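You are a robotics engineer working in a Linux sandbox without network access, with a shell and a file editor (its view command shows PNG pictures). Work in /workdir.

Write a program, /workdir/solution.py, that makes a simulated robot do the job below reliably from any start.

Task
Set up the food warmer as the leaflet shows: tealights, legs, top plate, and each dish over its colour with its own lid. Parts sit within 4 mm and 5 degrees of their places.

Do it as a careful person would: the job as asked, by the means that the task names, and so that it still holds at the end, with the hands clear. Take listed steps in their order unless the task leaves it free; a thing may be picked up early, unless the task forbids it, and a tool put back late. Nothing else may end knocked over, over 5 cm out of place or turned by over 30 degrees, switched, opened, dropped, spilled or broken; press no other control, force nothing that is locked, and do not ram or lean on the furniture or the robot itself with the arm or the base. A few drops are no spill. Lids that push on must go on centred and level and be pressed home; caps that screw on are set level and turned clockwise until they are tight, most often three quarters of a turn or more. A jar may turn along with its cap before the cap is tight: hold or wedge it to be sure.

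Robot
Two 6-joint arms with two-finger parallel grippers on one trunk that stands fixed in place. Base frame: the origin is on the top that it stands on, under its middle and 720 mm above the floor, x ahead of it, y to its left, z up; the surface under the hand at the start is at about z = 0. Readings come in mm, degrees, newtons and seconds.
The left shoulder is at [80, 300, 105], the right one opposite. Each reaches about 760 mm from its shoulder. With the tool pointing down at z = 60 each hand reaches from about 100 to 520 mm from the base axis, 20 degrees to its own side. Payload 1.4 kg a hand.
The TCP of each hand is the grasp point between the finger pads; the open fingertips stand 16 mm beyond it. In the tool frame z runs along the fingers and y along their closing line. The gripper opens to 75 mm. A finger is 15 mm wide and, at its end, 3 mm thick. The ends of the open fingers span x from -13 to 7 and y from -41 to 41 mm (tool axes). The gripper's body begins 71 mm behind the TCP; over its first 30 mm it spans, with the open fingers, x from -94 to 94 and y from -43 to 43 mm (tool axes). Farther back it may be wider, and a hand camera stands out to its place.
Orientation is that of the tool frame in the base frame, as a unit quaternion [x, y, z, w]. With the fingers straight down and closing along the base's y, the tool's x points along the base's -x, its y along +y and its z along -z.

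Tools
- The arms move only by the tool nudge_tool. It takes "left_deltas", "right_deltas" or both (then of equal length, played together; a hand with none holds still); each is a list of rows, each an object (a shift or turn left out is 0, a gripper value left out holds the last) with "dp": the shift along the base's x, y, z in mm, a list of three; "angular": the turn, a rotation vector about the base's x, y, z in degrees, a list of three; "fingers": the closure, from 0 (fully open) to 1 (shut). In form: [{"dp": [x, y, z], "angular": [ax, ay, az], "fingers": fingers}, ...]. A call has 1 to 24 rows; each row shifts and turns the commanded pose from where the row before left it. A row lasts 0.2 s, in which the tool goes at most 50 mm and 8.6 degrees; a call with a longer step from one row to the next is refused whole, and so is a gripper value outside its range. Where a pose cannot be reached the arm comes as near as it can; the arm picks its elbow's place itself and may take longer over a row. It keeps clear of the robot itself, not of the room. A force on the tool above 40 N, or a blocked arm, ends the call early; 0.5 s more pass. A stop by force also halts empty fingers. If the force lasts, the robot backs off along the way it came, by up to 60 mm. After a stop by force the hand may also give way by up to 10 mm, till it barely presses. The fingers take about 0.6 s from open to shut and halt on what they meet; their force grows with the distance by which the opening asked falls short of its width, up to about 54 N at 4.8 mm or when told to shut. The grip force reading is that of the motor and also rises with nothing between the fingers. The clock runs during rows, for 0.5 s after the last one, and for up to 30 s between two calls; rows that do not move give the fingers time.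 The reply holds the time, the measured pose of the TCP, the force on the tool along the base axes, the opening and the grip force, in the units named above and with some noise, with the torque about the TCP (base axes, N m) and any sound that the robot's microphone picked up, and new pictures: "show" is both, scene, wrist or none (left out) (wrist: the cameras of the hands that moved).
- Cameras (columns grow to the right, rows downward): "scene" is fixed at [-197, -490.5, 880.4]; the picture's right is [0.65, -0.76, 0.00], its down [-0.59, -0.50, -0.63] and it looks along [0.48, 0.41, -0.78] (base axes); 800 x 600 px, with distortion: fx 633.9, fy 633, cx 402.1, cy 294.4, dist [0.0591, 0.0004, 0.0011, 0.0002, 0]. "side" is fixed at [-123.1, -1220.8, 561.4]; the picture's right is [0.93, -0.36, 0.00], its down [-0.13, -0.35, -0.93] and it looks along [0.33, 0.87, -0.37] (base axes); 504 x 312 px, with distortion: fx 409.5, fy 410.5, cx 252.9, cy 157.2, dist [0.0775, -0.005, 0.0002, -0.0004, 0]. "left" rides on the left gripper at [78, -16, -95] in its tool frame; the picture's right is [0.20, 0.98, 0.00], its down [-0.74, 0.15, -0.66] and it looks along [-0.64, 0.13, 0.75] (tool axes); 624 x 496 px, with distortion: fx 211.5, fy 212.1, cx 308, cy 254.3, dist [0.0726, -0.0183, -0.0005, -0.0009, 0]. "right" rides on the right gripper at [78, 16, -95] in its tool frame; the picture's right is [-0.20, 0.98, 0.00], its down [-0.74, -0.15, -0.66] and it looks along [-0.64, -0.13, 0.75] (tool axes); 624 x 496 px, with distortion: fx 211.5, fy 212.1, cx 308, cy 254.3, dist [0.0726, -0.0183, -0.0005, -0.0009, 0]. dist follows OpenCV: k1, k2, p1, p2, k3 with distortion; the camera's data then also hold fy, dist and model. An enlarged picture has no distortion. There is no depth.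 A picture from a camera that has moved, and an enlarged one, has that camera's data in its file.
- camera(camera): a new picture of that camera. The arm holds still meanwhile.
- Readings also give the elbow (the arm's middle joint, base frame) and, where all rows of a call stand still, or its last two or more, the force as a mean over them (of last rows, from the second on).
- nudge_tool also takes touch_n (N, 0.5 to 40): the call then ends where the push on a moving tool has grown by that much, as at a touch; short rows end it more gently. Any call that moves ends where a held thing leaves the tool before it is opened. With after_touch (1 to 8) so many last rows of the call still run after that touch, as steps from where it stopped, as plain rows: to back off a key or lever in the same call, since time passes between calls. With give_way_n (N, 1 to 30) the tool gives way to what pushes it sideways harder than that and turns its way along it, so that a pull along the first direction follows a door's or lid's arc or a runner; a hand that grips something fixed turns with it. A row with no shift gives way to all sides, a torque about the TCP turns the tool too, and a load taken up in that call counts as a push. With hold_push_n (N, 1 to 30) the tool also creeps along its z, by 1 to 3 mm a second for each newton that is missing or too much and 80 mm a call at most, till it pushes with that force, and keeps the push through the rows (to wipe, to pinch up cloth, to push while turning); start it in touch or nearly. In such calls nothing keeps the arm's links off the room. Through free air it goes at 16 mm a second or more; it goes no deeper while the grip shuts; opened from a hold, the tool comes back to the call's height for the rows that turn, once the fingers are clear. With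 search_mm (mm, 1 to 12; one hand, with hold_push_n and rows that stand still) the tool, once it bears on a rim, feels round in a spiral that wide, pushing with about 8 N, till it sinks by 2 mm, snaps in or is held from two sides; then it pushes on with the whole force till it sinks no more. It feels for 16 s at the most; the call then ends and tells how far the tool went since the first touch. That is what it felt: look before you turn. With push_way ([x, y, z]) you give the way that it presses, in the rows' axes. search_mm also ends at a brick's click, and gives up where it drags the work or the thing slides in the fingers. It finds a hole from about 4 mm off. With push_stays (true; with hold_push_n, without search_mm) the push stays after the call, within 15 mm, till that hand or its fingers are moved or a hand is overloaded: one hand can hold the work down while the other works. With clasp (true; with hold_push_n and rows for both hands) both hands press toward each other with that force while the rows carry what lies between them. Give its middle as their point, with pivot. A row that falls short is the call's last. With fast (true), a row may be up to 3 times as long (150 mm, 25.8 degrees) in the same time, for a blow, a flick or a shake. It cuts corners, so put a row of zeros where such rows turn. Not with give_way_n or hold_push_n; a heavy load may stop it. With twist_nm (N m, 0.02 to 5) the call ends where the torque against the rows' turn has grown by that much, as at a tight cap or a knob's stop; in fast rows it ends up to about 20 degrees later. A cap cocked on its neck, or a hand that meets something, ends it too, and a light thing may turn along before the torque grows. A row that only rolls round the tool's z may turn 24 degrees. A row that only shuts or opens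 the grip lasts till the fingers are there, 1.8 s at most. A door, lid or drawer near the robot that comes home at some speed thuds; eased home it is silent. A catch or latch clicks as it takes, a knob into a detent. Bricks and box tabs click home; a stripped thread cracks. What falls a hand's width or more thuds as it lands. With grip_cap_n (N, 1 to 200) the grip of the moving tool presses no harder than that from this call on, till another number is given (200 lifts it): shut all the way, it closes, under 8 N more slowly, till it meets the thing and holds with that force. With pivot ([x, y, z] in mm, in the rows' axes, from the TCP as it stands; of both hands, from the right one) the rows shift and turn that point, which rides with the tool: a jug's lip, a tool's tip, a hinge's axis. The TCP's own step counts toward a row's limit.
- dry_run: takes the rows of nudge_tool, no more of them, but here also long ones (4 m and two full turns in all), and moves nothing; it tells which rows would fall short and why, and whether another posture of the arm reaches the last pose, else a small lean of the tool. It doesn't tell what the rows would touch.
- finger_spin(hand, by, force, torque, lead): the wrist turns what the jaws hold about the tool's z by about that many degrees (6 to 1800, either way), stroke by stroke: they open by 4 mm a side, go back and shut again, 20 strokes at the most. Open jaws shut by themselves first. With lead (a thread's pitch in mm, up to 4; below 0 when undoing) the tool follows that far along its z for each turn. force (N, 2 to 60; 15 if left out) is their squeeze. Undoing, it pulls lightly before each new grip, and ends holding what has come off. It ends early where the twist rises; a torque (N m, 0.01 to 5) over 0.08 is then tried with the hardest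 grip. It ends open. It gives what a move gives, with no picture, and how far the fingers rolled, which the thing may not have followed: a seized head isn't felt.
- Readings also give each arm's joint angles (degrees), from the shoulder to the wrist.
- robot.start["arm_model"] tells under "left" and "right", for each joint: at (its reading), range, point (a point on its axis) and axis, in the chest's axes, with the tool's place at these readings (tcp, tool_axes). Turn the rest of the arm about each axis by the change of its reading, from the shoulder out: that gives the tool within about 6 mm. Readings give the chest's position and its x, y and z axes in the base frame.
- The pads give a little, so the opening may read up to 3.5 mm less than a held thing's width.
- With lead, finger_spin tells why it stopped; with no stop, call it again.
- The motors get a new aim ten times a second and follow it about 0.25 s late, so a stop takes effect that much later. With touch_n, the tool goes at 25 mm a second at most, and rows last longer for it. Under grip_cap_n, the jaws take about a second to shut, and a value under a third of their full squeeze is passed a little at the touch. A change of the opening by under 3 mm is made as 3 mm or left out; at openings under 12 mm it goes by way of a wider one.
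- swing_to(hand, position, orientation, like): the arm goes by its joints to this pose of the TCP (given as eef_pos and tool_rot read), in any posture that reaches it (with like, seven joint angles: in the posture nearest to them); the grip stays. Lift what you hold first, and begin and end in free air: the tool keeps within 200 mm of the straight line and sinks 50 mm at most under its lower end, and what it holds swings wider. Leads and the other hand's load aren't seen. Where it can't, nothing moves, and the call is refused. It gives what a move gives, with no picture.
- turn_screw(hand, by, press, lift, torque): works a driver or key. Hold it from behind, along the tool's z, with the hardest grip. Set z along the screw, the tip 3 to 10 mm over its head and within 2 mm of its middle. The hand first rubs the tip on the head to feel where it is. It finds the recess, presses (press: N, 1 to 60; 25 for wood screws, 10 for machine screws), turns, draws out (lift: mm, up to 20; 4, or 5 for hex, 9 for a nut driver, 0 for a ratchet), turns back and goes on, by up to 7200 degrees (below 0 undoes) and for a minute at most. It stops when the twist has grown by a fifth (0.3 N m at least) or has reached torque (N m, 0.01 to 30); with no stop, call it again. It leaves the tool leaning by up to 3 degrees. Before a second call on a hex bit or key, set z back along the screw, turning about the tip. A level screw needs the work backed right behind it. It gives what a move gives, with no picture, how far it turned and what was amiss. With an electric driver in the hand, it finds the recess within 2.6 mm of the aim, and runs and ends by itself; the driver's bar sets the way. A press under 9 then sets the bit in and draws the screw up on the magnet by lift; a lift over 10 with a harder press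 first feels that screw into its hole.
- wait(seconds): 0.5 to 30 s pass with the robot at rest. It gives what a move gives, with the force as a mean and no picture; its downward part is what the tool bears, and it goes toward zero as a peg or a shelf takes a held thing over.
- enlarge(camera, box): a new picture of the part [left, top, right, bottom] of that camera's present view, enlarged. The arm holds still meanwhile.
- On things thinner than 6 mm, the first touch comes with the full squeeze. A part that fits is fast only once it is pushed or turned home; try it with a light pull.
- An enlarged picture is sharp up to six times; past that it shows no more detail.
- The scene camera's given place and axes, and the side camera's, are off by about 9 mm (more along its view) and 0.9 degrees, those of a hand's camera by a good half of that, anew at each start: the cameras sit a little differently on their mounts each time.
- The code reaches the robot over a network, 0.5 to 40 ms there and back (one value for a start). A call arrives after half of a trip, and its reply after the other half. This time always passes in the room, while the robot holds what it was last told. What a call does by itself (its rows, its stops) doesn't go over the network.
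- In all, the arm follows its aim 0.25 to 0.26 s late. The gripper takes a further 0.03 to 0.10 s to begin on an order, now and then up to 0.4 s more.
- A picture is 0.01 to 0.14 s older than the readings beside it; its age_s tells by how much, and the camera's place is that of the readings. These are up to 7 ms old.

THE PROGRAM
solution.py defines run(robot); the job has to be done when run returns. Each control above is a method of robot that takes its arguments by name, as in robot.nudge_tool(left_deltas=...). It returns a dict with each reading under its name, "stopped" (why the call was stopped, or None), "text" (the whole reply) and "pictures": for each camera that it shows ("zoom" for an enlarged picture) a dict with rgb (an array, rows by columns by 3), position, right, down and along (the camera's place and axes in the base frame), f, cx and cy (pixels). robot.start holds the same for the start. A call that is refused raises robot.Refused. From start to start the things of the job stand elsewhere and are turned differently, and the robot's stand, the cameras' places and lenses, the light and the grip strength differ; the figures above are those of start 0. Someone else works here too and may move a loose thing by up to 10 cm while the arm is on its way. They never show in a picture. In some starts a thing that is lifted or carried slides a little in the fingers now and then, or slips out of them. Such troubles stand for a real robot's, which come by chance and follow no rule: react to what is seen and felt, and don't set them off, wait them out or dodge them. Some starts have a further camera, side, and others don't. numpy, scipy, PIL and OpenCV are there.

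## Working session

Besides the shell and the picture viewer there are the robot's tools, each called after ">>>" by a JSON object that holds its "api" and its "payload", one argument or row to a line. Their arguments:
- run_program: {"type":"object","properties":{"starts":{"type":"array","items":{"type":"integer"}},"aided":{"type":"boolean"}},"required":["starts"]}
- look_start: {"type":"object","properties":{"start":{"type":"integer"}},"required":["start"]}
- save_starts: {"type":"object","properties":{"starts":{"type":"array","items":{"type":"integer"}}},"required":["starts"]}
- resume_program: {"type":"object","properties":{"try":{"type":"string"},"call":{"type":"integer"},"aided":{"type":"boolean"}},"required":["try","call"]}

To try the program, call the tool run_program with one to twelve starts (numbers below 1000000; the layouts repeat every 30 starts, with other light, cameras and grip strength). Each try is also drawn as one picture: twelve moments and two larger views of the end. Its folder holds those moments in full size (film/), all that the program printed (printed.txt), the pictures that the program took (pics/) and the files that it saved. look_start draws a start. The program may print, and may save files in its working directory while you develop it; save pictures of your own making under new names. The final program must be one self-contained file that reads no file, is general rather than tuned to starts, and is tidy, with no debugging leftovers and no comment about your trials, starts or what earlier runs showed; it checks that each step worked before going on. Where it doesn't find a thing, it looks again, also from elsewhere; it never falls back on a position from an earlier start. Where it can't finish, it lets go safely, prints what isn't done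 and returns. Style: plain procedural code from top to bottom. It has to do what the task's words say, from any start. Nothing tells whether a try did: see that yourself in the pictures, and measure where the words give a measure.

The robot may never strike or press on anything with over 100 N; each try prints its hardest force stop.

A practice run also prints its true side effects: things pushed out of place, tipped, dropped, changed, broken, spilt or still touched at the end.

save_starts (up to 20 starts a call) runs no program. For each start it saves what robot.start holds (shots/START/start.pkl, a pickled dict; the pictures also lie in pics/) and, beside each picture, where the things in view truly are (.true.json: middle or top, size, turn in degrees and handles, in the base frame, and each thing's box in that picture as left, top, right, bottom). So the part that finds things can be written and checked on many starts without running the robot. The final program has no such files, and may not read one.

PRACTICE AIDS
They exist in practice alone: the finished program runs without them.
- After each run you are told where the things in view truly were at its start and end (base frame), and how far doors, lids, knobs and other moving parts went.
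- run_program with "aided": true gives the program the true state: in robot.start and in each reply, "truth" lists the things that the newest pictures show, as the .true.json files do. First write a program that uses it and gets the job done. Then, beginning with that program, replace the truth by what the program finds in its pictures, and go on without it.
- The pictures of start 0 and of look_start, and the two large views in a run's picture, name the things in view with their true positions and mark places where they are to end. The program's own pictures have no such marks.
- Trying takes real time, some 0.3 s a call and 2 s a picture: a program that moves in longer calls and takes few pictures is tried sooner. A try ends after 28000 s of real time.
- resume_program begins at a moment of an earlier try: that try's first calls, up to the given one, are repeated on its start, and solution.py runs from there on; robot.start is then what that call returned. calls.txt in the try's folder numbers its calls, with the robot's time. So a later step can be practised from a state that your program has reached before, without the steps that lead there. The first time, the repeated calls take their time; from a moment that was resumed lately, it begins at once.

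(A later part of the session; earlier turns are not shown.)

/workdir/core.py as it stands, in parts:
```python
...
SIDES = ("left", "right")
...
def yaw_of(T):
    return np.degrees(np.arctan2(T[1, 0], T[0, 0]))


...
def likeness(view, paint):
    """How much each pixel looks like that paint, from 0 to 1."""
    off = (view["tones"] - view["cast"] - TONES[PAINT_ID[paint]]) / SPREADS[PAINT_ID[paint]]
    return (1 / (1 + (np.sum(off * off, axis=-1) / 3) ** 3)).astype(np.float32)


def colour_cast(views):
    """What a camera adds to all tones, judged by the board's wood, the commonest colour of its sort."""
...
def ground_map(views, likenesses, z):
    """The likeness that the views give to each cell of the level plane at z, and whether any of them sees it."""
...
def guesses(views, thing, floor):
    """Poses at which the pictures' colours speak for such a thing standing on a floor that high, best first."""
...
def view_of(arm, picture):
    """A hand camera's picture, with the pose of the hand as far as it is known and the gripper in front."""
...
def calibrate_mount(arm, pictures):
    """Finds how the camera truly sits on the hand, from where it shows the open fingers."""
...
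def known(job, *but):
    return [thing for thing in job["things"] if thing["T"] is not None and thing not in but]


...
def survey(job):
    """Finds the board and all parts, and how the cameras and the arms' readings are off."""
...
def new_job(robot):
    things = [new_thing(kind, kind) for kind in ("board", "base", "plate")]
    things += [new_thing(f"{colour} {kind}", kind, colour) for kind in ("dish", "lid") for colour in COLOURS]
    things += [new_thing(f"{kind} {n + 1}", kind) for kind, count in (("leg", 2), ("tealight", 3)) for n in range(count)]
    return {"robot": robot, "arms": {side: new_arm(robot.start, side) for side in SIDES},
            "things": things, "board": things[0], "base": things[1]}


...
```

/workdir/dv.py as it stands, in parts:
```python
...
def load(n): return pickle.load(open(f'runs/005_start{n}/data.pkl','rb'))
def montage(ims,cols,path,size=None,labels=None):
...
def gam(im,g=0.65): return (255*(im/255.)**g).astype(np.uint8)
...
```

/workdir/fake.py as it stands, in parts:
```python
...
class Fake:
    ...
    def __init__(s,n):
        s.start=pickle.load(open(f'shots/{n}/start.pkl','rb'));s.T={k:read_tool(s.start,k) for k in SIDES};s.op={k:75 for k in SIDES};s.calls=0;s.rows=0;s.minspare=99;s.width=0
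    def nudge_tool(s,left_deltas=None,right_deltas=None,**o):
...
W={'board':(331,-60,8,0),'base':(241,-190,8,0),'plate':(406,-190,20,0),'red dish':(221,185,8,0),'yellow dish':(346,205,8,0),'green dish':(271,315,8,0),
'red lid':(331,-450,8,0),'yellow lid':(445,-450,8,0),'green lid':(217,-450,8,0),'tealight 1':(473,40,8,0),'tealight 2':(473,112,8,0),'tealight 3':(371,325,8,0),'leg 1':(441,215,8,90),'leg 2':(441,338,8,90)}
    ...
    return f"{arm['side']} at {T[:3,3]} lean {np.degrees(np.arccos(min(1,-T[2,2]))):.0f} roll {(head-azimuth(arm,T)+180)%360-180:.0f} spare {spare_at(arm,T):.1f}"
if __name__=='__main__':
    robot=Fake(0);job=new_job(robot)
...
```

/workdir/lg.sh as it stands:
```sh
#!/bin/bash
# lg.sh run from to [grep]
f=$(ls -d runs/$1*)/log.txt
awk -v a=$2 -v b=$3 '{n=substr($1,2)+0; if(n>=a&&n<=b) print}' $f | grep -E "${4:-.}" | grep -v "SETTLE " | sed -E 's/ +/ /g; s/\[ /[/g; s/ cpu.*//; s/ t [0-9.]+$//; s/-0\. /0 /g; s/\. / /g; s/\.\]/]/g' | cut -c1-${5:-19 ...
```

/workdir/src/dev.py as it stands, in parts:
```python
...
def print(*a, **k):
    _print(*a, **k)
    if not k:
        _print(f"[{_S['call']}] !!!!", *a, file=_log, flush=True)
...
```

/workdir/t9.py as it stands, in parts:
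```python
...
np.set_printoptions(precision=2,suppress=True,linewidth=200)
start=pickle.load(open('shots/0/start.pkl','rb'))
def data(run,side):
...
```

>>> {"api": "run_program", "payload": {
  "starts": [1,4,5,6,7,8,10,11,12,13],
  "aided": true
}}

```text
start 1: the program ran to its end; ended at 1115 s after 709 calls; force stops 0; side effects: none; picture: runs/016_start1/film.png
truly, at the start (base frame, mm): warmer leg middle [441.0, 215.0, 53.0], turned 0.0 degrees; warmer leg middle [441.0, 338.0, 53.0], turned 0.0 degrees; top plate middle [406.0, -190.0, 40.0], turned -90.0 degrees; tealight middle [473.0, 40.0, 16.0], turned -90.0 degrees; red dish middle [221.0, 185.0, 27.0], turned -90.0 degrees; red dish lid middle [331.0, -450.0, 29.0], turned -90.0 degrees; tealight middle [473.0, 112.0, 16.0], turned -90.0 degrees; yellow dish middle [346.0, 205.0, 27.0], turned -90.0 degrees; yellow dish lid middle [445.0, -450.0, 29.0], turned -90.0 degrees; tealight middle [371.0, 325.0, 16.0], turned -90.0 degrees; green dish middle [271.0, 315.0, 27.0], turned -90.0 degrees; green dish lid middle [217.0, -450.0, 29.0], turned -90.0 degrees; warmer base middle [241.0, -190.0, 21.0], turned -90.0 degrees; warmer parts board middle [331.0, -60.0, 10.0], turned -90.0 degrees; blue drying cloth middle [602.0, -497.0, 22.0], its own corners [[544.0, -388.0, 1.0], [603.0, -503.0, 1.0], [513.0, -625.0, 13.0], [666.0, -511.0, 1.0]], 18% lying open; food warmer leaflet middle [599.0, -60.0, 133.0], turned -90.0 degrees
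truly, at the end (base frame, mm): warmer leg middle [242.0, -348.0, 67.0], turned -90.0 degrees; warmer leg middle [241.0, -32.0, 67.0], turned -90.0 degrees; top plate middle [241.0, -191.0, 117.0], turned -90.0 degrees; tealight middle [241.0, -287.0, 30.0], turned 178.0 degrees; red dish middle [239.0, -91.0, 86.0], turned -147.0 degrees; red dish lid middle [331.0, -450.0, 29.0], turned -90.0 degrees; tealight middle [241.0, -190.0, 30.0], turned -90.0 degrees; yellow dish middle [239.0, -189.0, 86.0], turned -111.0 degrees; yellow dish lid middle [445.0, -450.0, 29.0], turned -90.0 degrees; tealight middle [241.0, -92.0, 30.0], turned 114.0 degrees; green dish middle [224.0, 67.0, 27.0], turned -19.0 degrees; green dish lid middle [217.0, -450.0, 29.0], turned -90.0 degrees; warmer base middle [241.0, -190.0, 21.0], turned -90.0 degrees; blue drying cloth middle [602.0, -497.0, 22.0], its own corners [[544.0, -388.0, 1.0], [603.0, -503.0, 1.0], [513.0, -625.0, 13.0], [666.0, -511.0, 1.0]], 18% lying open; warmer parts board middle [331.0, -60.0, 10.0], turned -90.0 degrees
tealight 2: something is in the hand's way
green dish: something is in the hand's way
green dish: the arm stopped: stopped in row 12 (right hand): the held thing left the tool; the commanded pose is now the measured one
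green dish: the green dish slipped out
Not done: green dish, red lid, yellow lid, green lid

start 4: the program ran to its end; ended at 353 s after 221 calls; force stops 0; side effects: none; picture: runs/016_start4/film.png
truly, at the start (base frame, mm): warmer leg middle [441.0, 215.0, 53.0], turned 0.0 degrees; warmer leg middle [441.0, 338.0, 53.0], turned 0.0 degrees; top plate middle [406.0, -190.0, 40.0], turned -90.0 degrees; tealight middle [473.0, 40.0, 16.0], turned -90.0 degrees; red dish middle [221.0, 185.0, 27.0], turned -90.0 degrees; red dish lid middle [331.0, -450.0, 29.0], turned -90.0 degrees; tealight middle [473.0, 112.0, 16.0], turned -90.0 degrees; yellow dish middle [346.0, 205.0, 27.0], turned -90.0 degrees; yellow dish lid middle [445.0, -450.0, 29.0], turned -90.0 degrees; tealight middle [371.0, 325.0, 16.0], turned -90.0 degrees; green dish middle [271.0, 315.0, 27.0], turned -90.0 degrees; green dish lid middle [217.0, -450.0, 29.0], turned -90.0 degrees; warmer base middle [241.0, -190.0, 21.0], turned -90.0 degrees; warmer parts board middle [331.0, -60.0, 10.0], turned -90.0 degrees; blue drying cloth middle [602.0, -497.0, 22.0], its own corners [[544.0, -388.0, 1.0], [603.0, -503.0, 1.0], [513.0, -625.0, 13.0], [666.0, -511.0, 1.0]], 18% lying open; food warmer leaflet middle [599.0, -60.0, 133.0], turned -90.0 degrees
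truly, at the end (base frame, mm): warmer leg middle [441.0, 215.0, 53.0], turned 0.0 degrees; warmer leg middle [441.0, 338.0, 53.0], turned 0.0 degrees; top plate middle [406.0, -190.0, 40.0], turned -90.0 degrees; tealight middle [241.0, -288.0, 30.0], turned -162.0 degrees; red dish middle [221.0, 185.0, 27.0], turned -90.0 degrees; red dish lid middle [331.0, -450.0, 29.0], turned -90.0 degrees; tealight middle [241.0, -190.0, 30.0], turned -78.0 degrees; yellow dish middle [346.0, 205.0, 27.0], turned -90.0 degrees; yellow dish lid middle [445.0, -450.0, 29.0], turned -90.0 degrees; tealight middle [241.0, -92.0, 30.0], turned 116.0 degrees; green dish middle [271.0, 315.0, 27.0], turned -90.0 degrees; green dish lid middle [217.0, -450.0, 29.0], turned -90.0 degrees; warmer base middle [241.0, -190.0, 21.0], turned -90.0 degrees; blue drying cloth middle [602.0, -497.0, 22.0], its own corners [[544.0, -388.0, 1.0], [603.0, -503.0, 1.0], [513.0, -625.0, 13.0], [666.0, -511.0, 1.0]], 18% lying open; warmer parts board middle [331.0, -60.0, 10.0], turned -90.0 degrees
leg 2: no hand can get at the leg 2
leg 2: no hand can get at the leg 2
leg 2: no hand can get at the leg 2
leg 2: no hand can get at the leg 2
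leg 2: no hand can get at the leg 2
leg 2: no hand can get at the leg 2
leg 2: no hand can get at the leg 2
leg 2: no hand can get at the leg 2
Not done: leg 2, leg 1, plate, red dish, yellow dish, green dish, red lid, yellow lid, green lid

start 5: the program ran to its end; ended at 888 s after 583 calls; force stops 0; side effects: none; picture: runs/016_start5/film.png
truly, at the start (base frame, mm): warmer leg middle [441.0, 215.0, 53.0], turned 0.0 degrees; warmer leg middle [441.0, 338.0, 53.0], turned 0.0 degrees; top plate middle [406.0, -190.0, 40.0], turned -90.0 degrees; tealight middle [473.0, 40.0, 16.0], turned -90.0 degrees; red dish middle [221.0, 185.0, 27.0], turned -90.0 degrees; red dish lid middle [331.0, -450.0, 29.0], turned -90.0 degrees; tealight middle [473.0, 112.0, 16.0], turned -90.0 degrees; yellow dish middle [346.0, 205.0, 27.0], turned -90.0 degrees; yellow dish lid middle [445.0, -450.0, 29.0], turned -90.0 degrees; tealight middle [371.0, 325.0, 16.0], turned -90.0 degrees; green dish middle [271.0, 315.0, 27.0], turned -90.0 degrees; green dish lid middle [217.0, -450.0, 29.0], turned -90.0 degrees; warmer base middle [241.0, -190.0, 21.0], turned -90.0 degrees; warmer parts board middle [331.0, -60.0, 10.0], turned -90.0 degrees; blue drying cloth middle [602.0, -497.0, 22.0], its own corners [[544.0, -388.0, 1.0], [603.0, -503.0, 1.0], [513.0, -625.0, 13.0], [666.0, -511.0, 1.0]], 18% lying open; food warmer leaflet middle [605.0, -40.0, 133.0], turned -90.0 degrees
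truly, at the end (base frame, mm): warmer leg middle [241.0, -348.0, 66.0], turned -90.0 degrees; warmer leg middle [241.0, -32.0, 66.0], turned -90.0 degrees; top plate middle [241.0, -190.0, 117.0], turned -90.0 degrees; tealight middle [241.0, -288.0, 30.0], turned -168.0 degrees; red dish middle [242.0, -93.0, 86.0], turned -149.0 degrees; red dish lid middle [241.0, -92.0, 119.0], turned -31.0 degrees; tealight middle [241.0, -190.0, 30.0], turned -67.0 degrees; yellow dish middle [241.0, -192.0, 86.0], turned -122.0 degrees; yellow dish lid middle [241.0, -191.0, 119.0], turned 12.0 degrees; tealight middle [241.0, -92.0, 30.0], turned 114.0 degrees; green dish middle [239.0, -289.0, 86.0], turned -134.0 degrees; green dish lid middle [238.0, -289.0, 119.0], turned -85.0 degrees; warmer base middle [241.0, -190.0, 21.0], turned -90.0 degrees; warmer parts board middle [331.0, -60.0, 10.0], turned -90.0 degrees; blue drying cloth middle [602.0, -497.0, 22.0], its own corners [[544.0, -388.0, 1.0], [603.0, -503.0, 1.0], [513.0, -625.0, 13.0], [666.0, -511.0, 1.0]], 18% lying open
The food warmer is set up.

start 6: the program ran to its end; ended at 972 s after 669 calls; force stops 0; side effects: none; picture: runs/016_start6/film.png
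truly, at the start (base frame, mm): warmer leg middle [441.0, 215.0, 53.0], turned 0.0 degrees; warmer leg middle [441.0, 338.0, 53.0], turned 0.0 degrees; top plate middle [406.0, -190.0, 40.0], turned -90.0 degrees; tealight middle [473.0, 40.0, 16.0], turned -90.0 degrees; red dish middle [221.0, 185.0, 27.0], turned -90.0 degrees; red dish lid middle [331.0, -450.0, 29.0], turned -90.0 degrees; tealight middle [473.0, 112.0, 16.0], turned -90.0 degrees; yellow dish middle [346.0, 205.0, 27.0], turned -90.0 degrees; yellow dish lid middle [445.0, -450.0, 29.0], turned -90.0 degrees; tealight middle [371.0, 325.0, 16.0], turned -90.0 degrees; green dish middle [271.0, 315.0, 27.0], turned -90.0 degrees; green dish lid middle [217.0, -450.0, 29.0], turned -90.0 degrees; warmer base middle [241.0, -190.0, 21.0], turned -90.0 degrees; warmer parts board middle [331.0, -60.0, 10.0], turned -90.0 degrees; blue drying cloth middle [602.0, -497.0, 22.0], its own corners [[544.0, -388.0, 1.0], [603.0, -503.0, 1.0], [513.0, -625.0, 13.0], [666.0, -511.0, 1.0]], 18% lying open; food warmer leaflet middle [599.0, -60.0, 133.0], turned -90.0 degrees
truly, at the end (base frame, mm): warmer leg middle [241.0, -348.0, 66.0], turned -90.0 degrees; warmer leg middle [241.0, -32.0, 66.0], turned -90.0 degrees; top plate middle [240.0, -190.0, 117.0], turned -90.0 degrees; tealight middle [241.0, -287.0, 30.0], turned -162.0 degrees; red dish middle [240.0, -93.0, 86.0], turned -148.0 degrees; red dish lid middle [241.0, -94.0, 119.0], turned -19.0 degrees; tealight middle [241.0, -190.0, 30.0], turned -48.0 degrees; yellow dish middle [240.0, -191.0, 86.0], turned -124.0 degrees; yellow dish lid middle [241.0, -191.0, 119.0], turned 12.0 degrees; tealight middle [241.0, -92.0, 30.0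], turned 114.0 degrees; green dish middle [239.0, -288.0, 86.0], turned -130.0 degrees; green dish lid middle [239.0, -289.0, 119.0], turned -60.0 degrees; warmer base middle [241.0, -190.0, 21.0], turned -90.0 degrees; warmer parts board middle [331.0, -60.0, 10.0], turned -90.0 degrees; blue drying cloth middle [602.0, -497.0, 22.0], its own corners [[544.0, -388.0, 1.0], [603.0, -503.0, 1.0], [513.0, -625.0, 13.0], [666.0, -511.0, 1.0]], 18% lying open
The food warmer is set up.

start 7: the program ran to its end; ended at 562 s after 342 calls; force stops 0; side effects: none; picture: runs/016_start7/film.png
truly, at the start (base frame, mm): warmer leg middle [441.0, 215.0, 53.0], turned 0.0 degrees; warmer leg middle [441.0, 338.0, 53.0], turned 0.0 degrees; top plate middle [406.0, -190.0, 40.0], turned -90.0 degrees; tealight middle [473.0, 40.0, 16.0], turned -90.0 degrees; red dish middle [221.0, 185.0, 27.0], turned -90.0 degrees; red dish lid middle [331.0, -450.0, 29.0], turned -90.0 degrees; tealight middle [473.0, 112.0, 16.0], turned -90.0 degrees; yellow dish middle [346.0, 205.0, 27.0], turned -90.0 degrees; yellow dish lid middle [445.0, -450.0, 29.0], turned -90.0 degrees; tealight middle [371.0, 325.0, 16.0], turned -90.0 degrees; green dish middle [271.0, 315.0, 27.0], turned -90.0 degrees; green dish lid middle [217.0, -450.0, 29.0], turned -90.0 degrees; warmer base middle [241.0, -190.0, 21.0], turned -90.0 degrees; warmer parts board middle [331.0, -60.0, 10.0], turned -90.0 degrees; food warmer leaflet middle [605.0, -73.0, 133.0], turned -89.0 degrees; blue drying cloth middle [602.0, -497.0, 22.0], its own corners [[544.0, -388.0, 1.0], [603.0, -503.0, 1.0], [513.0, -625.0, 13.0], [666.0, -511.0, 1.0]], 18% lying open
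truly, at the end (base frame, mm): warmer leg middle [240.0, -348.0, 67.0], turned -90.0 degrees; warmer leg middle [241.0, -36.0, 67.0], turned -90.0 degrees; top plate middle [406.0, -190.0, 40.0], turned -90.0 degrees; tealight middle [241.0, -288.0, 30.0], turned 119.0 degrees; red dish middle [221.0, 185.0, 27.0], turned -90.0 degrees; red dish lid middle [331.0, -450.0, 29.0], turned -90.0 degrees; tealight middle [241.0, -190.0, 30.0], turned -36.0 degrees; yellow dish middle [346.0, 205.0, 27.0], turned -90.0 degrees; yellow dish lid middle [445.0, -450.0, 29.0], turned -90.0 degrees; tealight middle [241.0, -92.0, 30.0], turned 113.0 degrees; green dish middle [271.0, 315.0, 27.0], turned -90.0 degrees; green dish lid middle [217.0, -450.0, 29.0], turned -90.0 degrees; warmer base middle [241.0, -190.0, 21.0], turned -90.0 degrees; warmer parts board middle [331.0, -60.0, 10.0], turned -90.0 degrees; blue drying cloth middle [602.0, -497.0, 22.0], its own corners [[544.0, -388.0, 1.0], [603.0, -503.0, 1.0], [513.0, -625.0, 13.0], [666.0, -511.0, 1.0]], 18% lying open
plate: the arm stopped: out of reach
plate: the arm stopped: out of reach
plate: the arm stopped: out of reach
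plate: the arm stopped: out of reach
plate: the arm stopped: out of reach
plate: the arm stopped: out of reach
plate: the arm stopped: out of reach
plate: the arm stopped: out of reach
Not done: plate, red dish, yellow dish, green dish, red lid, yellow lid, green lid

start 8: the program ran to its end; ended at 332 s after 196 calls; force stops 0; side effects: none; picture: runs/016_start8/film.png
truly, at the start (base frame, mm): warmer leg middle [441.0, 215.0, 53.0], turned 0.0 degrees; warmer leg middle [441.0, 338.0, 53.0], turned 0.0 degrees; top plate middle [406.0, -190.0, 40.0], turned -90.0 degrees; tealight middle [473.0, 40.0, 16.0], turned -90.0 degrees; red dish middle [221.0, 185.0, 27.0], turned -90.0 degrees; red dish lid middle [331.0, -450.0, 29.0], turned -90.0 degrees; tealight middle [473.0, 112.0, 16.0], turned -90.0 degrees; yellow dish middle [346.0, 205.0, 27.0], turned -90.0 degrees; yellow dish lid middle [445.0, -450.0, 29.0], turned -90.0 degrees; tealight middle [371.0, 325.0, 16.0], turned -90.0 degrees; green dish middle [271.0, 315.0, 27.0], turned -90.0 degrees; green dish lid middle [217.0, -450.0, 29.0], turned -90.0 degrees; warmer base middle [241.0, -190.0, 21.0], turned -90.0 degrees; warmer parts board middle [331.0, -60.0, 10.0], turned -90.0 degrees; blue drying cloth middle [602.0, -497.0, 22.0], its own corners [[544.0, -388.0, 1.0], [603.0, -503.0, 1.0], [513.0, -625.0, 13.0], [666.0, -511.0, 1.0]], 18% lying open; food warmer leaflet middle [599.0, -60.0, 133.0], turned -90.0 degrees
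truly, at the end (base frame, mm): warmer leg middle [441.0, 215.0, 53.0], turned 0.0 degrees; warmer leg middle [441.0, 338.0, 53.0], turned 0.0 degrees; top plate middle [406.0, -190.0, 40.0], turned -90.0 degrees; tealight middle [241.0, -288.0, 30.0], turned 121.0 degrees; red dish middle [221.0, 185.0, 27.0], turned -90.0 degrees; red dish lid middle [331.0, -450.0, 29.0], turned -90.0 degrees; tealight middle [241.0, -190.0, 30.0], turned -84.0 degrees; yellow dish middle [346.0, 205.0, 27.0], turned -90.0 degrees; yellow dish lid middle [445.0, -450.0, 29.0], turned -90.0 degrees; tealight middle [241.0, -92.0, 30.0], turned 113.0 degrees; green dish middle [271.0, 315.0, 27.0], turned -90.0 degrees; green dish lid middle [217.0, -450.0, 29.0], turned -90.0 degrees; warmer base middle [241.0, -190.0, 21.0], turned -90.0 degrees; warmer parts board middle [331.0, -60.0, 10.0], turned -90.0 degrees; blue drying cloth middle [602.0, -497.0, 22.0], its own corners [[544.0, -388.0, 1.0], [603.0, -503.0, 1.0], [513.0, -625.0, 13.0], [666.0, -511.0, 1.0]], 18% lying open
leg 2: no hand can get at the leg 2
leg 2: no hand can get at the leg 2
leg 2: no hand can get at the leg 2
leg 2: no hand can get at the leg 2
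leg 2: no hand can get at the leg 2
leg 2: no hand can get at the leg 2
leg 2: no hand can get at the leg 2
leg 2: no hand can get at the leg 2
Not done: leg 2, leg 1, plate, red dish, yellow dish, green dish, red lid, yellow lid, green lid

start 10: the program ran to its end; ended at 392 s after 231 calls; force stops 0; side effects: warmer leg is still touched; picture: runs/016_start10/film.png
truly, at the start (base frame, mm): warmer leg middle [441.0, 215.0, 53.0], turned 0.0 degrees; warmer leg middle [441.0, 338.0, 53.0], turned 0.0 degrees; top plate middle [406.0, -190.0, 40.0], turned -90.0 degrees; tealight middle [473.0, 40.0, 16.0], turned -90.0 degrees; red dish middle [221.0, 185.0, 27.0], turned -90.0 degrees; red dish lid middle [331.0, -450.0, 29.0], turned -90.0 degrees; tealight middle [473.0, 112.0, 16.0], turned -90.0 degrees; yellow dish middle [346.0, 205.0, 27.0], turned -90.0 degrees; yellow dish lid middle [445.0, -450.0, 29.0], turned -90.0 degrees; tealight middle [371.0, 325.0, 16.0], turned -90.0 degrees; green dish middle [271.0, 315.0, 27.0], turned -90.0 degrees; green dish lid middle [217.0, -450.0, 29.0], turned -90.0 degrees; warmer base middle [241.0, -190.0, 21.0], turned -90.0 degrees; warmer parts board middle [331.0, -60.0, 10.0], turned -90.0 degrees; blue drying cloth middle [602.0, -497.0, 22.0], its own corners [[544.0, -388.0, 1.0], [603.0, -503.0, 1.0], [513.0, -625.0, 13.0], [666.0, -511.0, 1.0]], 18% lying open; food warmer leaflet middle [609.0, -54.0, 133.0], turned -90.0 degrees
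truly, at the end (base frame, mm): warmer leg middle [209.0, -421.0, 140.0], turned -129.0 degrees; warmer leg middle [441.0, 338.0, 53.0], turned 0.0 degrees; top plate middle [406.0, -190.0, 40.0], turned -90.0 degrees; tealight middle [241.0, -287.0, 30.0], turned 126.0 degrees; red dish middle [221.0, 185.0, 27.0], turned -90.0 degrees; red dish lid middle [331.0, -450.0, 29.0], turned -90.0 degrees; tealight middle [241.0, -190.0, 30.0], turned -79.0 degrees; yellow dish middle [346.0, 205.0, 27.0], turned -90.0 degrees; yellow dish lid middle [445.0, -450.0, 29.0], turned -90.0 degrees; tealight middle [241.0, -92.0, 30.0], turned 114.0 degrees; green dish middle [271.0, 315.0, 27.0], turned -90.0 degrees; green dish lid middle [217.0, -450.0, 29.0], turned -90.0 degrees; warmer base middle [241.0, -190.0, 21.0], turned -90.0 degrees; warmer parts board middle [331.0, -60.0, 10.0], turned -90.0 degrees; blue drying cloth middle [602.0, -497.0, 22.0], its own corners [[544.0, -388.0, 1.0], [603.0, -503.0, 1.0], [513.0, -625.0, 13.0], [666.0, -511.0, 1.0]], 18% lying open
leg 2: the leg 2 can't be set down as it is held
leg 2: the leg 2 can't be set down as it is held
leg 2: the leg 2 can't be set down as it is held
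leg 2: the leg 2 can't be set down as it is held
leg 2: the leg 2 can't be set down as it is held
leg 2: the leg 2 can't be set down as it is held
leg 2: the leg 2 can't be set down as it is held
Not done: leg 2, leg 1, plate, red dish, yellow dish, green dish, red lid, yellow lid, green lid

start 11: the program ran to its end; ended at 546 s after 363 calls; force stops 1, the hardest at 40 N; side effects: warmer top is still touched; picture: runs/016_start11/film.png
truly, at the start (base frame, mm): warmer leg middle [441.0, 215.0, 53.0], turned 0.0 degrees; warmer leg middle [441.0, 338.0, 53.0], turned 0.0 degrees; top plate middle [406.0, -190.0, 40.0], turned -90.0 degrees; tealight middle [473.0, 40.0, 16.0], turned -90.0 degrees; red dish middle [221.0, 185.0, 27.0], turned -90.0 degrees; red dish lid middle [331.0, -450.0, 29.0], turned -90.0 degrees; tealight middle [473.0, 112.0, 16.0], turned -90.0 degrees; yellow dish middle [346.0, 205.0, 27.0], turned -90.0 degrees; yellow dish lid middle [445.0, -450.0, 29.0], turned -90.0 degrees; tealight middle [371.0, 325.0, 16.0], turned -90.0 degrees; green dish middle [271.0, 315.0, 27.0], turned -90.0 degrees; green dish lid middle [217.0, -450.0, 29.0], turned -90.0 degrees; warmer base middle [241.0, -190.0, 21.0], turned -90.0 degrees; warmer parts board middle [331.0, -60.0, 10.0], turned -90.0 degrees; blue drying cloth middle [602.0, -497.0, 22.0], its own corners [[544.0, -388.0, 1.0], [603.0, -503.0, 1.0], [513.0, -625.0, 13.0], [666.0, -511.0, 1.0]], 18% lying open; food warmer leaflet middle [599.0, -56.0, 133.0], turned -90.0 degrees
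truly, at the end (base frame, mm): warmer leg middle [240.0, -348.0, 67.0], turned -90.0 degrees; warmer leg middle [241.0, -32.0, 67.0], turned -90.0 degrees; top plate middle [280.0, -89.0, 188.0], turned -97.0 degrees; tealight middle [240.0, -288.0, 30.0], turned -161.0 degrees; red dish middle [221.0, 185.0, 27.0], turned -90.0 degrees; red dish lid middle [331.0, -450.0, 29.0], turned -90.0 degrees; tealight middle [241.0, -190.0, 30.0], turned -79.0 degrees; yellow dish middle [346.0, 205.0, 27.0], turned -90.0 degrees; yellow dish lid middle [445.0, -450.0, 29.0], turned -90.0 degrees; tealight middle [241.0, -92.0, 30.0], turned 114.0 degrees; green dish middle [271.0, 315.0, 27.0], turned -90.0 degrees; green dish lid middle [217.0, -450.0, 29.0], turned -90.0 degrees; warmer base middle [241.0, -190.0, 21.0], turned -90.0 degrees; warmer parts board middle [331.0, -60.0, 10.0], turned -90.0 degrees; food warmer leaflet middle [599.0, -56.0, 133.0], turned -90.0 degrees; blue drying cloth middle [602.0, -497.0, 22.0], its own corners [[544.0, -388.0, 1.0], [603.0, -503.0, 1.0], [513.0, -625.0, 13.0], [666.0, -511.0, 1.0]], 18% lying open
plate: the leg 1 isn't where it was
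plate: the leg 1 isn't where it was
plate: the leg 1 isn't where it was
plate: the leg 1 isn't where it was
plate: the leg 1 isn't where it was
plate: the leg 1 isn't where it was
plate: the leg 1 isn't where it was
plate: the leg 1 isn't where it was
^^^^^^^^^^^^^^^^^^^^^^^^^^^^^^^^^^^^^^^^^^^^^^^^^^^^^^^^^^^^^^^^^^^^^^^^^^^^^^^^^^^^^^^^^
  File "solution.py", line 863, in play
    nudge(job, {side: part[first:first + 24] for side, part in rows.items()})
    ~~~~~^^^^^^^^^^^^^^^^^^^^^^^^^^^^^^^^^^^^^^^^^^^^^^^^^^^^^^^^^^^^^^^^^^^^
  File "solution.py", line 844, in nudge
    raise RuntimeError(f"the arm stopped: {reply['stopped'] or 'out of reach'}")
RuntimeError: the arm stopped: stopped in row 24 (left hand): the force on the tool passed its limit at 40 N (the readings are from after the stop); the commanded pose is now the measured one

start 12: the program ran to its end; ended at 93 s after 42 calls; force stops 0; side effects: none; picture: runs/016_start12/film.png
truly, at the start (base frame, mm): warmer leg middle [441.0, 215.0, 53.0], turned 0.0 degrees; warmer leg middle [441.0, 338.0, 53.0], turned 0.0 degrees; top plate middle [406.0, -190.0, 40.0], turned -90.0 degrees; tealight middle [473.0, 40.0, 16.0], turned -90.0 degrees; red dish middle [221.0, 185.0, 27.0], turned -90.0 degrees; red dish lid middle [331.0, -450.0, 29.0], turned -90.0 degrees; tealight middle [473.0, 112.0, 16.0], turned -90.0 degrees; yellow dish middle [346.0, 205.0, 27.0], turned -90.0 degrees; yellow dish lid middle [445.0, -450.0, 29.0], turned -90.0 degrees; tealight middle [371.0, 325.0, 16.0], turned -90.0 degrees; green dish middle [271.0, 315.0, 27.0], turned -90.0 degrees; green dish lid middle [217.0, -450.0, 29.0], turned -90.0 degrees; warmer base middle [241.0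, -190.0, 21.0], turned -90.0 degrees; warmer parts board middle [331.0, -60.0, 10.0], turned -90.0 degrees; blue drying cloth middle [602.0, -497.0, 22.0], its own corners [[544.0, -388.0, 1.0], [603.0, -503.0, 1.0], [513.0, -625.0, 13.0], [666.0, -511.0, 1.0]], 18% lying open; food warmer leaflet middle [599.0, -60.0, 133.0], turned -90.0 degrees
truly, at the end (base frame, mm): warmer leg middle [441.0, 215.0, 53.0], turned 0.0 degrees; warmer leg middle [441.0, 338.0, 53.0], turned 0.0 degrees; top plate middle [406.0, -190.0, 40.0], turned -90.0 degrees; tealight middle [473.0, 40.0, 16.0], turned -90.0 degrees; red dish middle [221.0, 185.0, 27.0], turned -90.0 degrees; red dish lid middle [331.0, -450.0, 29.0], turned -90.0 degrees; tealight middle [473.0, 112.0, 16.0], turned -90.0 degrees; yellow dish middle [346.0, 205.0, 27.0], turned -90.0 degrees; yellow dish lid middle [445.0, -450.0, 29.0], turned -90.0 degrees; tealight middle [371.0, 325.0, 16.0], turned -90.0 degrees; green dish middle [271.0, 315.0, 27.0], turned -90.0 degrees; green dish lid middle [217.0, -450.0, 29.0], turned -90.0 degrees; warmer base middle [241.0, -190.0, 21.0], turned -90.0 degrees; warmer parts board middle [331.0, -60.0, 10.0], turned -90.0 degrees; food warmer leaflet middle [599.0, -60.0, 133.0], turned -90.0 degrees
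Nothing is set up. Not found: red lid, tealight 3

start 13: the program ran to its end; ended at 883 s after 597 calls; force stops 0; side effects: none; picture: runs/016_start13/film.png
truly, at the start (base frame, mm): warmer leg middle [441.0, 215.0, 53.0], turned 0.0 degrees; warmer leg middle [441.0, 338.0, 53.0], turned 0.0 degrees; top plate middle [406.0, -190.0, 40.0], turned -90.0 degrees; tealight middle [473.0, 40.0, 16.0], turned -90.0 degrees; red dish middle [221.0, 185.0, 27.0], turned -90.0 degrees; red dish lid middle [331.0, -450.0, 29.0], turned -90.0 degrees; tealight middle [473.0, 112.0, 16.0], turned -90.0 degrees; yellow dish middle [346.0, 205.0, 27.0], turned -90.0 degrees; yellow dish lid middle [445.0, -450.0, 29.0], turned -90.0 degrees; tealight middle [371.0, 325.0, 16.0], turned -90.0 degrees; green dish middle [271.0, 315.0, 27.0], turned -90.0 degrees; green dish lid middle [217.0, -450.0, 29.0], turned -90.0 degrees; warmer base middle [241.0, -190.0, 21.0], turned -90.0 degrees; warmer parts board middle [331.0, -60.0, 10.0], turned -90.0 degrees; blue drying cloth middle [602.0, -497.0, 22.0], its own corners [[544.0, -388.0, 1.0], [603.0, -503.0, 1.0], [513.0, -625.0, 13.0], [666.0, -511.0, 1.0]], 18% lying open; food warmer leaflet middle [605.0, -36.0, 133.0], turned -89.0 degrees
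truly, at the end (base frame, mm): warmer leg middle [241.0, -348.0, 66.0], turned -90.0 degrees; warmer leg middle [241.0, -32.0, 66.0], turned -90.0 degrees; top plate middle [242.0, -191.0, 117.0], turned -90.0 degrees; tealight middle [241.0, -288.0, 30.0], turned -160.0 degrees; red dish middle [243.0, -91.0, 86.0], turned -168.0 degrees; red dish lid middle [242.0, -92.0, 119.0], turned -35.0 degrees; tealight middle [241.0, -190.0, 30.0], turned -90.0 degrees; yellow dish middle [241.0, -192.0, 86.0], turned -115.0 degrees; yellow dish lid middle [242.0, -192.0, 119.0], turned 7.0 degrees; tealight middle [241.0, -92.0, 30.0], turned 114.0 degrees; green dish middle [243.0, -290.0, 86.0], turned -128.0 degrees; green dish lid middle [242.0, -290.0, 119.0], turned -65.0 degrees; warmer base middle [241.0, -190.0, 21.0], turned -90.0 degrees; warmer parts board middle [331.0, -60.0, 10.0], turned -90.0 degrees; blue drying cloth middle [602.0, -497.0, 22.0], its own corners [[544.0, -388.0, 1.0], [603.0, -503.0, 1.0], [513.0, -625.0, 13.0], [666.0, -511.0, 1.0]], 18% lying open
The food warmer is set up.
```

```bash
cd /workdir
./lg.sh 016_start12 0 99 "locate|errors|yaw|!!" 260; ls runs/016_start12/pics | head -40; for s in 4 8 10; do ./lg.sh 016_start$s/ 0 99 "errors|leg" 220 2>/dev/null| grep -v locate | head -5; done
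```

```text
[21] locate cam change [-1 -0.6 4.5 -1.4 -3 1.4] [-6.6 -6.5 4.3 -2.5 -2 1.3] board:713/0.58
[21] locate cam change [-2.6 10.8 1.9 -1.7 -4.2 0.8] [-6.7 4.6 1 -3.2 -2.8 1 ] board:648/0.81 base:627/0.94 reddish:245/0.92 yellowdish:259/0.95 greendish:187/0.94 redlid:115/0.82 yellowlid:84/0.81 greenlid:112/0.87 leg1:93/0.81 tealight1:37/1.00 tealight2:19/
[42] locate cam change [-7.1 37.8 -0.7 -1.8 -4 1.9] [-9.7 30.9 -0.3 -3.2 -2.8 1.9] board:1530/0.66
[42] locate cam change [-8.6 26.5 1.7 -1.8 -4.2 1.9] [-10.6 19.4 0.9 -3.1 -2.8 2.1] board:1281/0.81 base:1083/0.96 plate:1686/0.80 reddish:393/0.92 yellowdish:543/0.94 greendish:366/0.95 yellowlid:186/0.82 greenlid:245/0.88 leg1:208/0.81 leg2:259/0.71 tealight
[42] board [328.7 -30.6 8 ] yaw 0.9 tilt 0.0
[42] base [240.7 -162.2 8 ] yaw 0.9 tilt 0.0
[42] plate [405.4 -159.5 20 ] yaw 0.9 tilt 0.0
[42] red dish [214.9 213.3 8 ] yaw -0.0 tilt 0.0
[42] yellow dish [339.6 235.2 8 ] yaw -0.0 tilt 0.0
[42] green dish [262.8 344 8 ] yaw 0.0 tilt 0.0
[42] yellow lid [448 -418.7 8 ] yaw -0.0 tilt 0.0
[42] green lid [220.7 -422.5 8 ] yaw -0.0 tilt 0.0
[42] leg 1 [432.4 369.5 8 ] yaw -89.1 tilt 0.0
[42] leg 2 [434.4 246.6 8 ] yaw 90.8 tilt 0.0
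[42] tealight 1 [362.4 355.4 8 ] yaw 0.0 tilt 0.0
[42] tealight 2 [467.9 144 8 ] yaw -0.0 tilt 0.0
[42] errors [1.6 0.2 -1.3 -2.2 -1.8 -0.4 -23.1 26.1 -1.3 -0.3 0.3 0 0.1 -0.7 0.1] mount [-1.9 2.1 -1.4 0.1 0 0 ] cast [-0.3 0.1 -0.2]
[42] errors [0.3 0.6 -1.6 6.2 1.9 0.8 19.6 23.3 -6 0.2 0.3 -0.1 -0.4 -0.7 -0.1] mount [1.7 -3.7 2.7 -0.7 0 -0.1] cast [0 0.2 0.1]
[42] !!!! Nothing is set up Not found: red lid, tealight 3
000_left.json
000_left.png
000_right.json
000_right.png
000_scene.json
000_scene.png
000_side.json
000_side.png
004_left.json
004_left.png
006_left.json
006_left.png
009_left.json
009_left.png
011_left.json
011_left.png
016_right.json
016_right.png
019_right.json
019_right.png
021_right.json
021_right.png
024_right.json
024_right.png
026_right.json
026_right.png
031_left.json
031_left.png
034_left.json
034_left.png
036_left.json
036_left.png
039_left.json
039_left.png
043_right.json
043_right.png
045_right.json
045_right.png
048_right.json
048_right.png
```

```bash
cd /workdir && cat runs/016_start12/pics/004_left.json | head -c 900; echo; head -12 runs/016_start12/calls.txt | cut -c1-160; ls runs/016_start12/pics/*.png | wc -l; du -sh runs; df -h /workdir | tail -1; cat dv.py | head -30
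```

```text
{"position": [184.8, 282.5, 255.3], "right": [-0.2056, 0.9786, 0.0001], "down": [0.741, 0.1557, 0.6532], "along": [0.6393, 0.1344, -0.7572], "f": 211.5, "cx": 308.0, "cy": 254.3, "fy": 212.1, "dist": [0.0726, -0.0183, -0.0005, -0.0009, 0], "model": "radial", "age_s": 0.107}
1 5.0 s nudge_tool
2 7.5 s nudge_tool
3 7.5 s camera
4 10.5 s nudge_tool
5 10.5 s camera
6 13.5 s nudge_tool
7 13.5 s camera
8 18.2 s nudge_tool
9 18.2 s camera
10 23.6 s nudge_tool
11 24.7 s nudge_tool
12 26.2 s nudge_tool
22
1.6G	runs
/dev/vda        252G  3.2G   78G   4% /
import pickle,cv2,numpy as np
def load(n): return pickle.load(open(f'runs/005_start{n}/data.pkl','rb'))
def montage(ims,cols,path,size=None,labels=None):
    out=[]
    for i,im in enumerate(ims):
        im=np.ascontiguousarray(im[:,:,::-1])
        if size: im=cv2.resize(im,size,interpolation=cv2.INTER_AREA)
        if labels: cv2.putText(im,str(labels[i]),(5,20),0,0.7,(0,255,255),2)
        out.append(im)
    while len(out)%cols: out.append(np.zeros_like(out[0]))
    cv2.imwrite(path,np.vstack([np.hstack(out[i:i+cols]) for i in range(0,len(out),cols)]))
def gam(im,g=0.65): return (255*(im/255.)**g).astype(np.uint8)
def bp(p,u,v,z):
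    d=p['right']*(u-p['cx'])/p['f']+p['down']*(v-p['cy'])/p.get('fy',p['f'])+p['along']
    return p['position']+d*(z-p['position'][2])/d[2]
def pr(p,X):
    d=np.asarray(X,float)-p['position'];z=d@p['along']
    return np.stack([p['cx']+p['f']*(d@p['right'])/z,p['cy']+p['f']*(d@p['down'])/z],-1)
```

```bash
cd /workdir && cat > sv.py <<'E'
"""Replays the survey of recorded runs."""
import sys,glob,json,pickle,time,os,cv2,numpy as np,core
from core import *
from fake import W
np.set_printoptions(precision=1,suppress=True,linewidth=220)
def pictures(run):
    out=[]
    for f in sorted(glob.glob(f'runs/{run}/pics/*.json'),key=lambda f:int(os.path.basename(f).split('_')[0])):
        n,cam=os.path.basename(f)[:-5].split('_')[:2]
        if int(n)>0 and cam in SIDES and os.path.exists(f[:-4]+'png'):
            p={k:np.array(v) if isinstance(v,list) else v for k,v in json.load(open(f)).items()}
            p['rgb']=cv2.imread(f[:-4]+'png')[...,::-1].copy();out.append((cam,p))
            if len(out)>=18: break
    return out
class R:
    class Refused(Exception): pass
    def __init__(s,run):
        s.start=pickle.load(open('shots/0/start.pkl','rb'))
        n=int(run.split('start')[1])
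        if os.path.exists(f'shots/{n}/start.pkl'): s.start=pickle.load(open(f'shots/{n}/start.pkl','rb'))
def replay(run):
    pics=pictures(run);job=new_job(R(run));used=[0]
    def tour(job,lookouts):
        part=pics[used[0]:used[0]+9];used[0]+=9
        if [c for c,_ in part]!=['left']*4+['right']*5: raise StopIteration
        return {s:[p for c,p in part if c==s] for s in SIDES}
    core.tour=tour
    try: core.survey(job)
    except StopIteration: pass
    return job,used[0]//9
def report(job):
    P=[];Q=[]
    for t in known(job):
        c=[v for k,v in W.items() if k.split()[0]==t['name'].split()[0] and (t['kind'] in('leg','tealight') or k==t['name'])]
        P.append(t['T'][:2,3]);Q.append(min(c,key=lambda v:norm(np.array(v[:2])-t['T'][:2,3]))[:2])
    P=np.array(P);Q=np.array(Q,float);p=P-P.mean(0);q=Q-Q.mean(0)
    a=np.arctan2(np.sum(q[:,0]*p[:,1]-q[:,1]*p[:,0]),np.sum(p*q));r=p-q@np.array([[np.cos(a),np.sin(a)],[-np.sin(a),np.cos(a)]])
    return f"gauge {P.mean(0)-Q.mean(0)} {np.degrees(a):.1f} worst {norm(r,axis=1).max():.1f} {known(job)[norm(r,axis=1).argmax()]['name']} missing {[t['name'] for t in job['things'] if t['T'] is None]}"
if __name__=='__main__':
    for pat in sys.argv[1:]:
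        for d in sorted(glob.glob(f'runs/{pat}')):
            run=os.path.basename(d);t=time.time();job,n=replay(run)
            print(run,n,f'{time.time()-t:.0f}s',report(job),*[a['errors'][6:9] for a in job['arms'].values()],flush=True)
E
python3 sv.py '016*' '015*' '014_start0'
```

```text
016_start1 1 10s gauge [-3.2 -0.1] 0.1 worst 0.5 leg 1 missing [] [ 0.7 -0.8 -1.4] [ 0.2 -1.3 -1.3]
016_start10 1 10s gauge [ 5.9 -2.1] 0.0 worst 0.7 leg 1 missing [] [ 0.6  0.9 -1.6] [-10.4  -3.8  -1.6]
016_start11 1 10s gauge [-1.6 -2.3] 0.2 worst 1.0 leg 1 missing [] [ 5.1 -1.9 -0. ] [-0.3 -6.3  1.1]
016_start12 2 27s gauge [-3.8 30. ] 0.9 worst 0.6 green lid missing ['red lid', 'tealight 3'] [-23.1  26.1  -1.3] [19.6 23.3 -6. ]
016_start13 1 9s gauge [0.8 1.1] 0.4 worst 0.9 leg 2 missing [] [ 2.1 -2.3 -0.3] [-4.3 -1.8 -0.9]
016_start4 1 10s gauge [-5.9  6.5] 1.1 worst 0.7 leg 1 missing [] [ 2.9  0.1 -0.3] [-5.9  2.8 -1.7]
016_start5 1 10s gauge [-0.1 -4. ] -0.5 worst 0.7 leg 2 missing [] [ 2.5 -0.  -0.4] [ 2.4 -3.6  0.8]
016_start6 1 10s gauge [ 1.1 -0.6] -0.1 worst 0.5 leg 1 missing [] [-3.6  2.  -0.9] [0.9 1.  2.6]
016_start7 1 10s gauge [ 5.  -1.1] -0.6 worst 0.6 leg 2 missing [] [-8.2  5.7 -3.1] [ 6.7 -2.7 -0.4]
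016_start8 1 10s gauge [ 7.3 -1. ] 0.2 worst 0.8 leg 1 missing [] [-4.3 -0.5 -1.2] [-12.9  -1.7  -3.4]
015_start2 1 11s gauge [-2.1 -2.3] -0.1 worst 0.6 green lid missing [] [ 0.7 -1.6 -2.9] [ 0.5 -4.2 -2.4]
015_start3 1 10s gauge [-5.   2.7] 0.4 worst 0.9 leg 1 missing [] [5.  1.5 0.3] [ 0.8 -2.4  1.6]
014_start0 1 11s gauge [2.4 1.1] 0.1 worst 0.6 leg 2 missing [] [-0.3 -0.4 -0.6] [-3.  -1.3 -1. ]
```

```bash
cd /workdir && cat > t10.py <<'E'
import sys;from sv import *
run=sys.argv[1];pics=pictures(run)[:9];job=new_job(R(run));arms=job['arms'];views=[]
for s in SIDES:
    P=[p for c,p in pics if c==s];arms[s]['cast']=colour_cast([view_of(arms[s],p) for p in P]);calibrate_mount(arms[s],P);views+=[view_of(arms[s],p) for p in P]
ims=[]
for vs in (views[:4],views[4:],views):
    m,seen=ground_map(vs,[likeness(v,'wood') for v in vs],8)
    im=np.dstack([m*255,m*255,np.where(seen,m*255,80)]).astype(np.uint8)[::-1,::-1].copy();ims.append(im)
    print([(T[:2,3],yaw_of(T).round(1)) for T in guesses(vs,job['board'],8)[:4]])
cv2.imwrite('tmp/c.png',np.hstack(ims))
import dv;dv.montage([dv.gam(p['rgb']) for c,p in pics],5,'tmp/d.png',(312,248))
im=cv2.imread('tmp/c.png');d=cv2.imread('tmp/d.png');cv2.imwrite('tmp/c.png',np.vstack([cv2.resize(im,(d.shape[1],im.shape[0]*d.shape[1]//im.shape[1])),d]))
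E
python3 t10.py 016_start12
```

```text
[(array([315., -45.]), np.float64(-2.0)), (array([321.,  54.]), np.float64(-2.0)), (array([324., 123.]), np.float64(-2.0)), (array([ 312., -144.]), np.float64(-2.0))]
[(array([318.,  24.]), np.float64(2.0)), (array([291.,  27.]), np.float64(-2.0)), (array([321., -84.]), np.float64(2.0)), (array([468.,  24.]), np.float64(4.0))]
[(array([324.,  27.]), np.float64(0.0)), (array([324., -48.]), np.float64(0.0)), (array([306., -66.]), np.float64(-4.0)), (array([324., -69.]), np.float64(0.0))]
```

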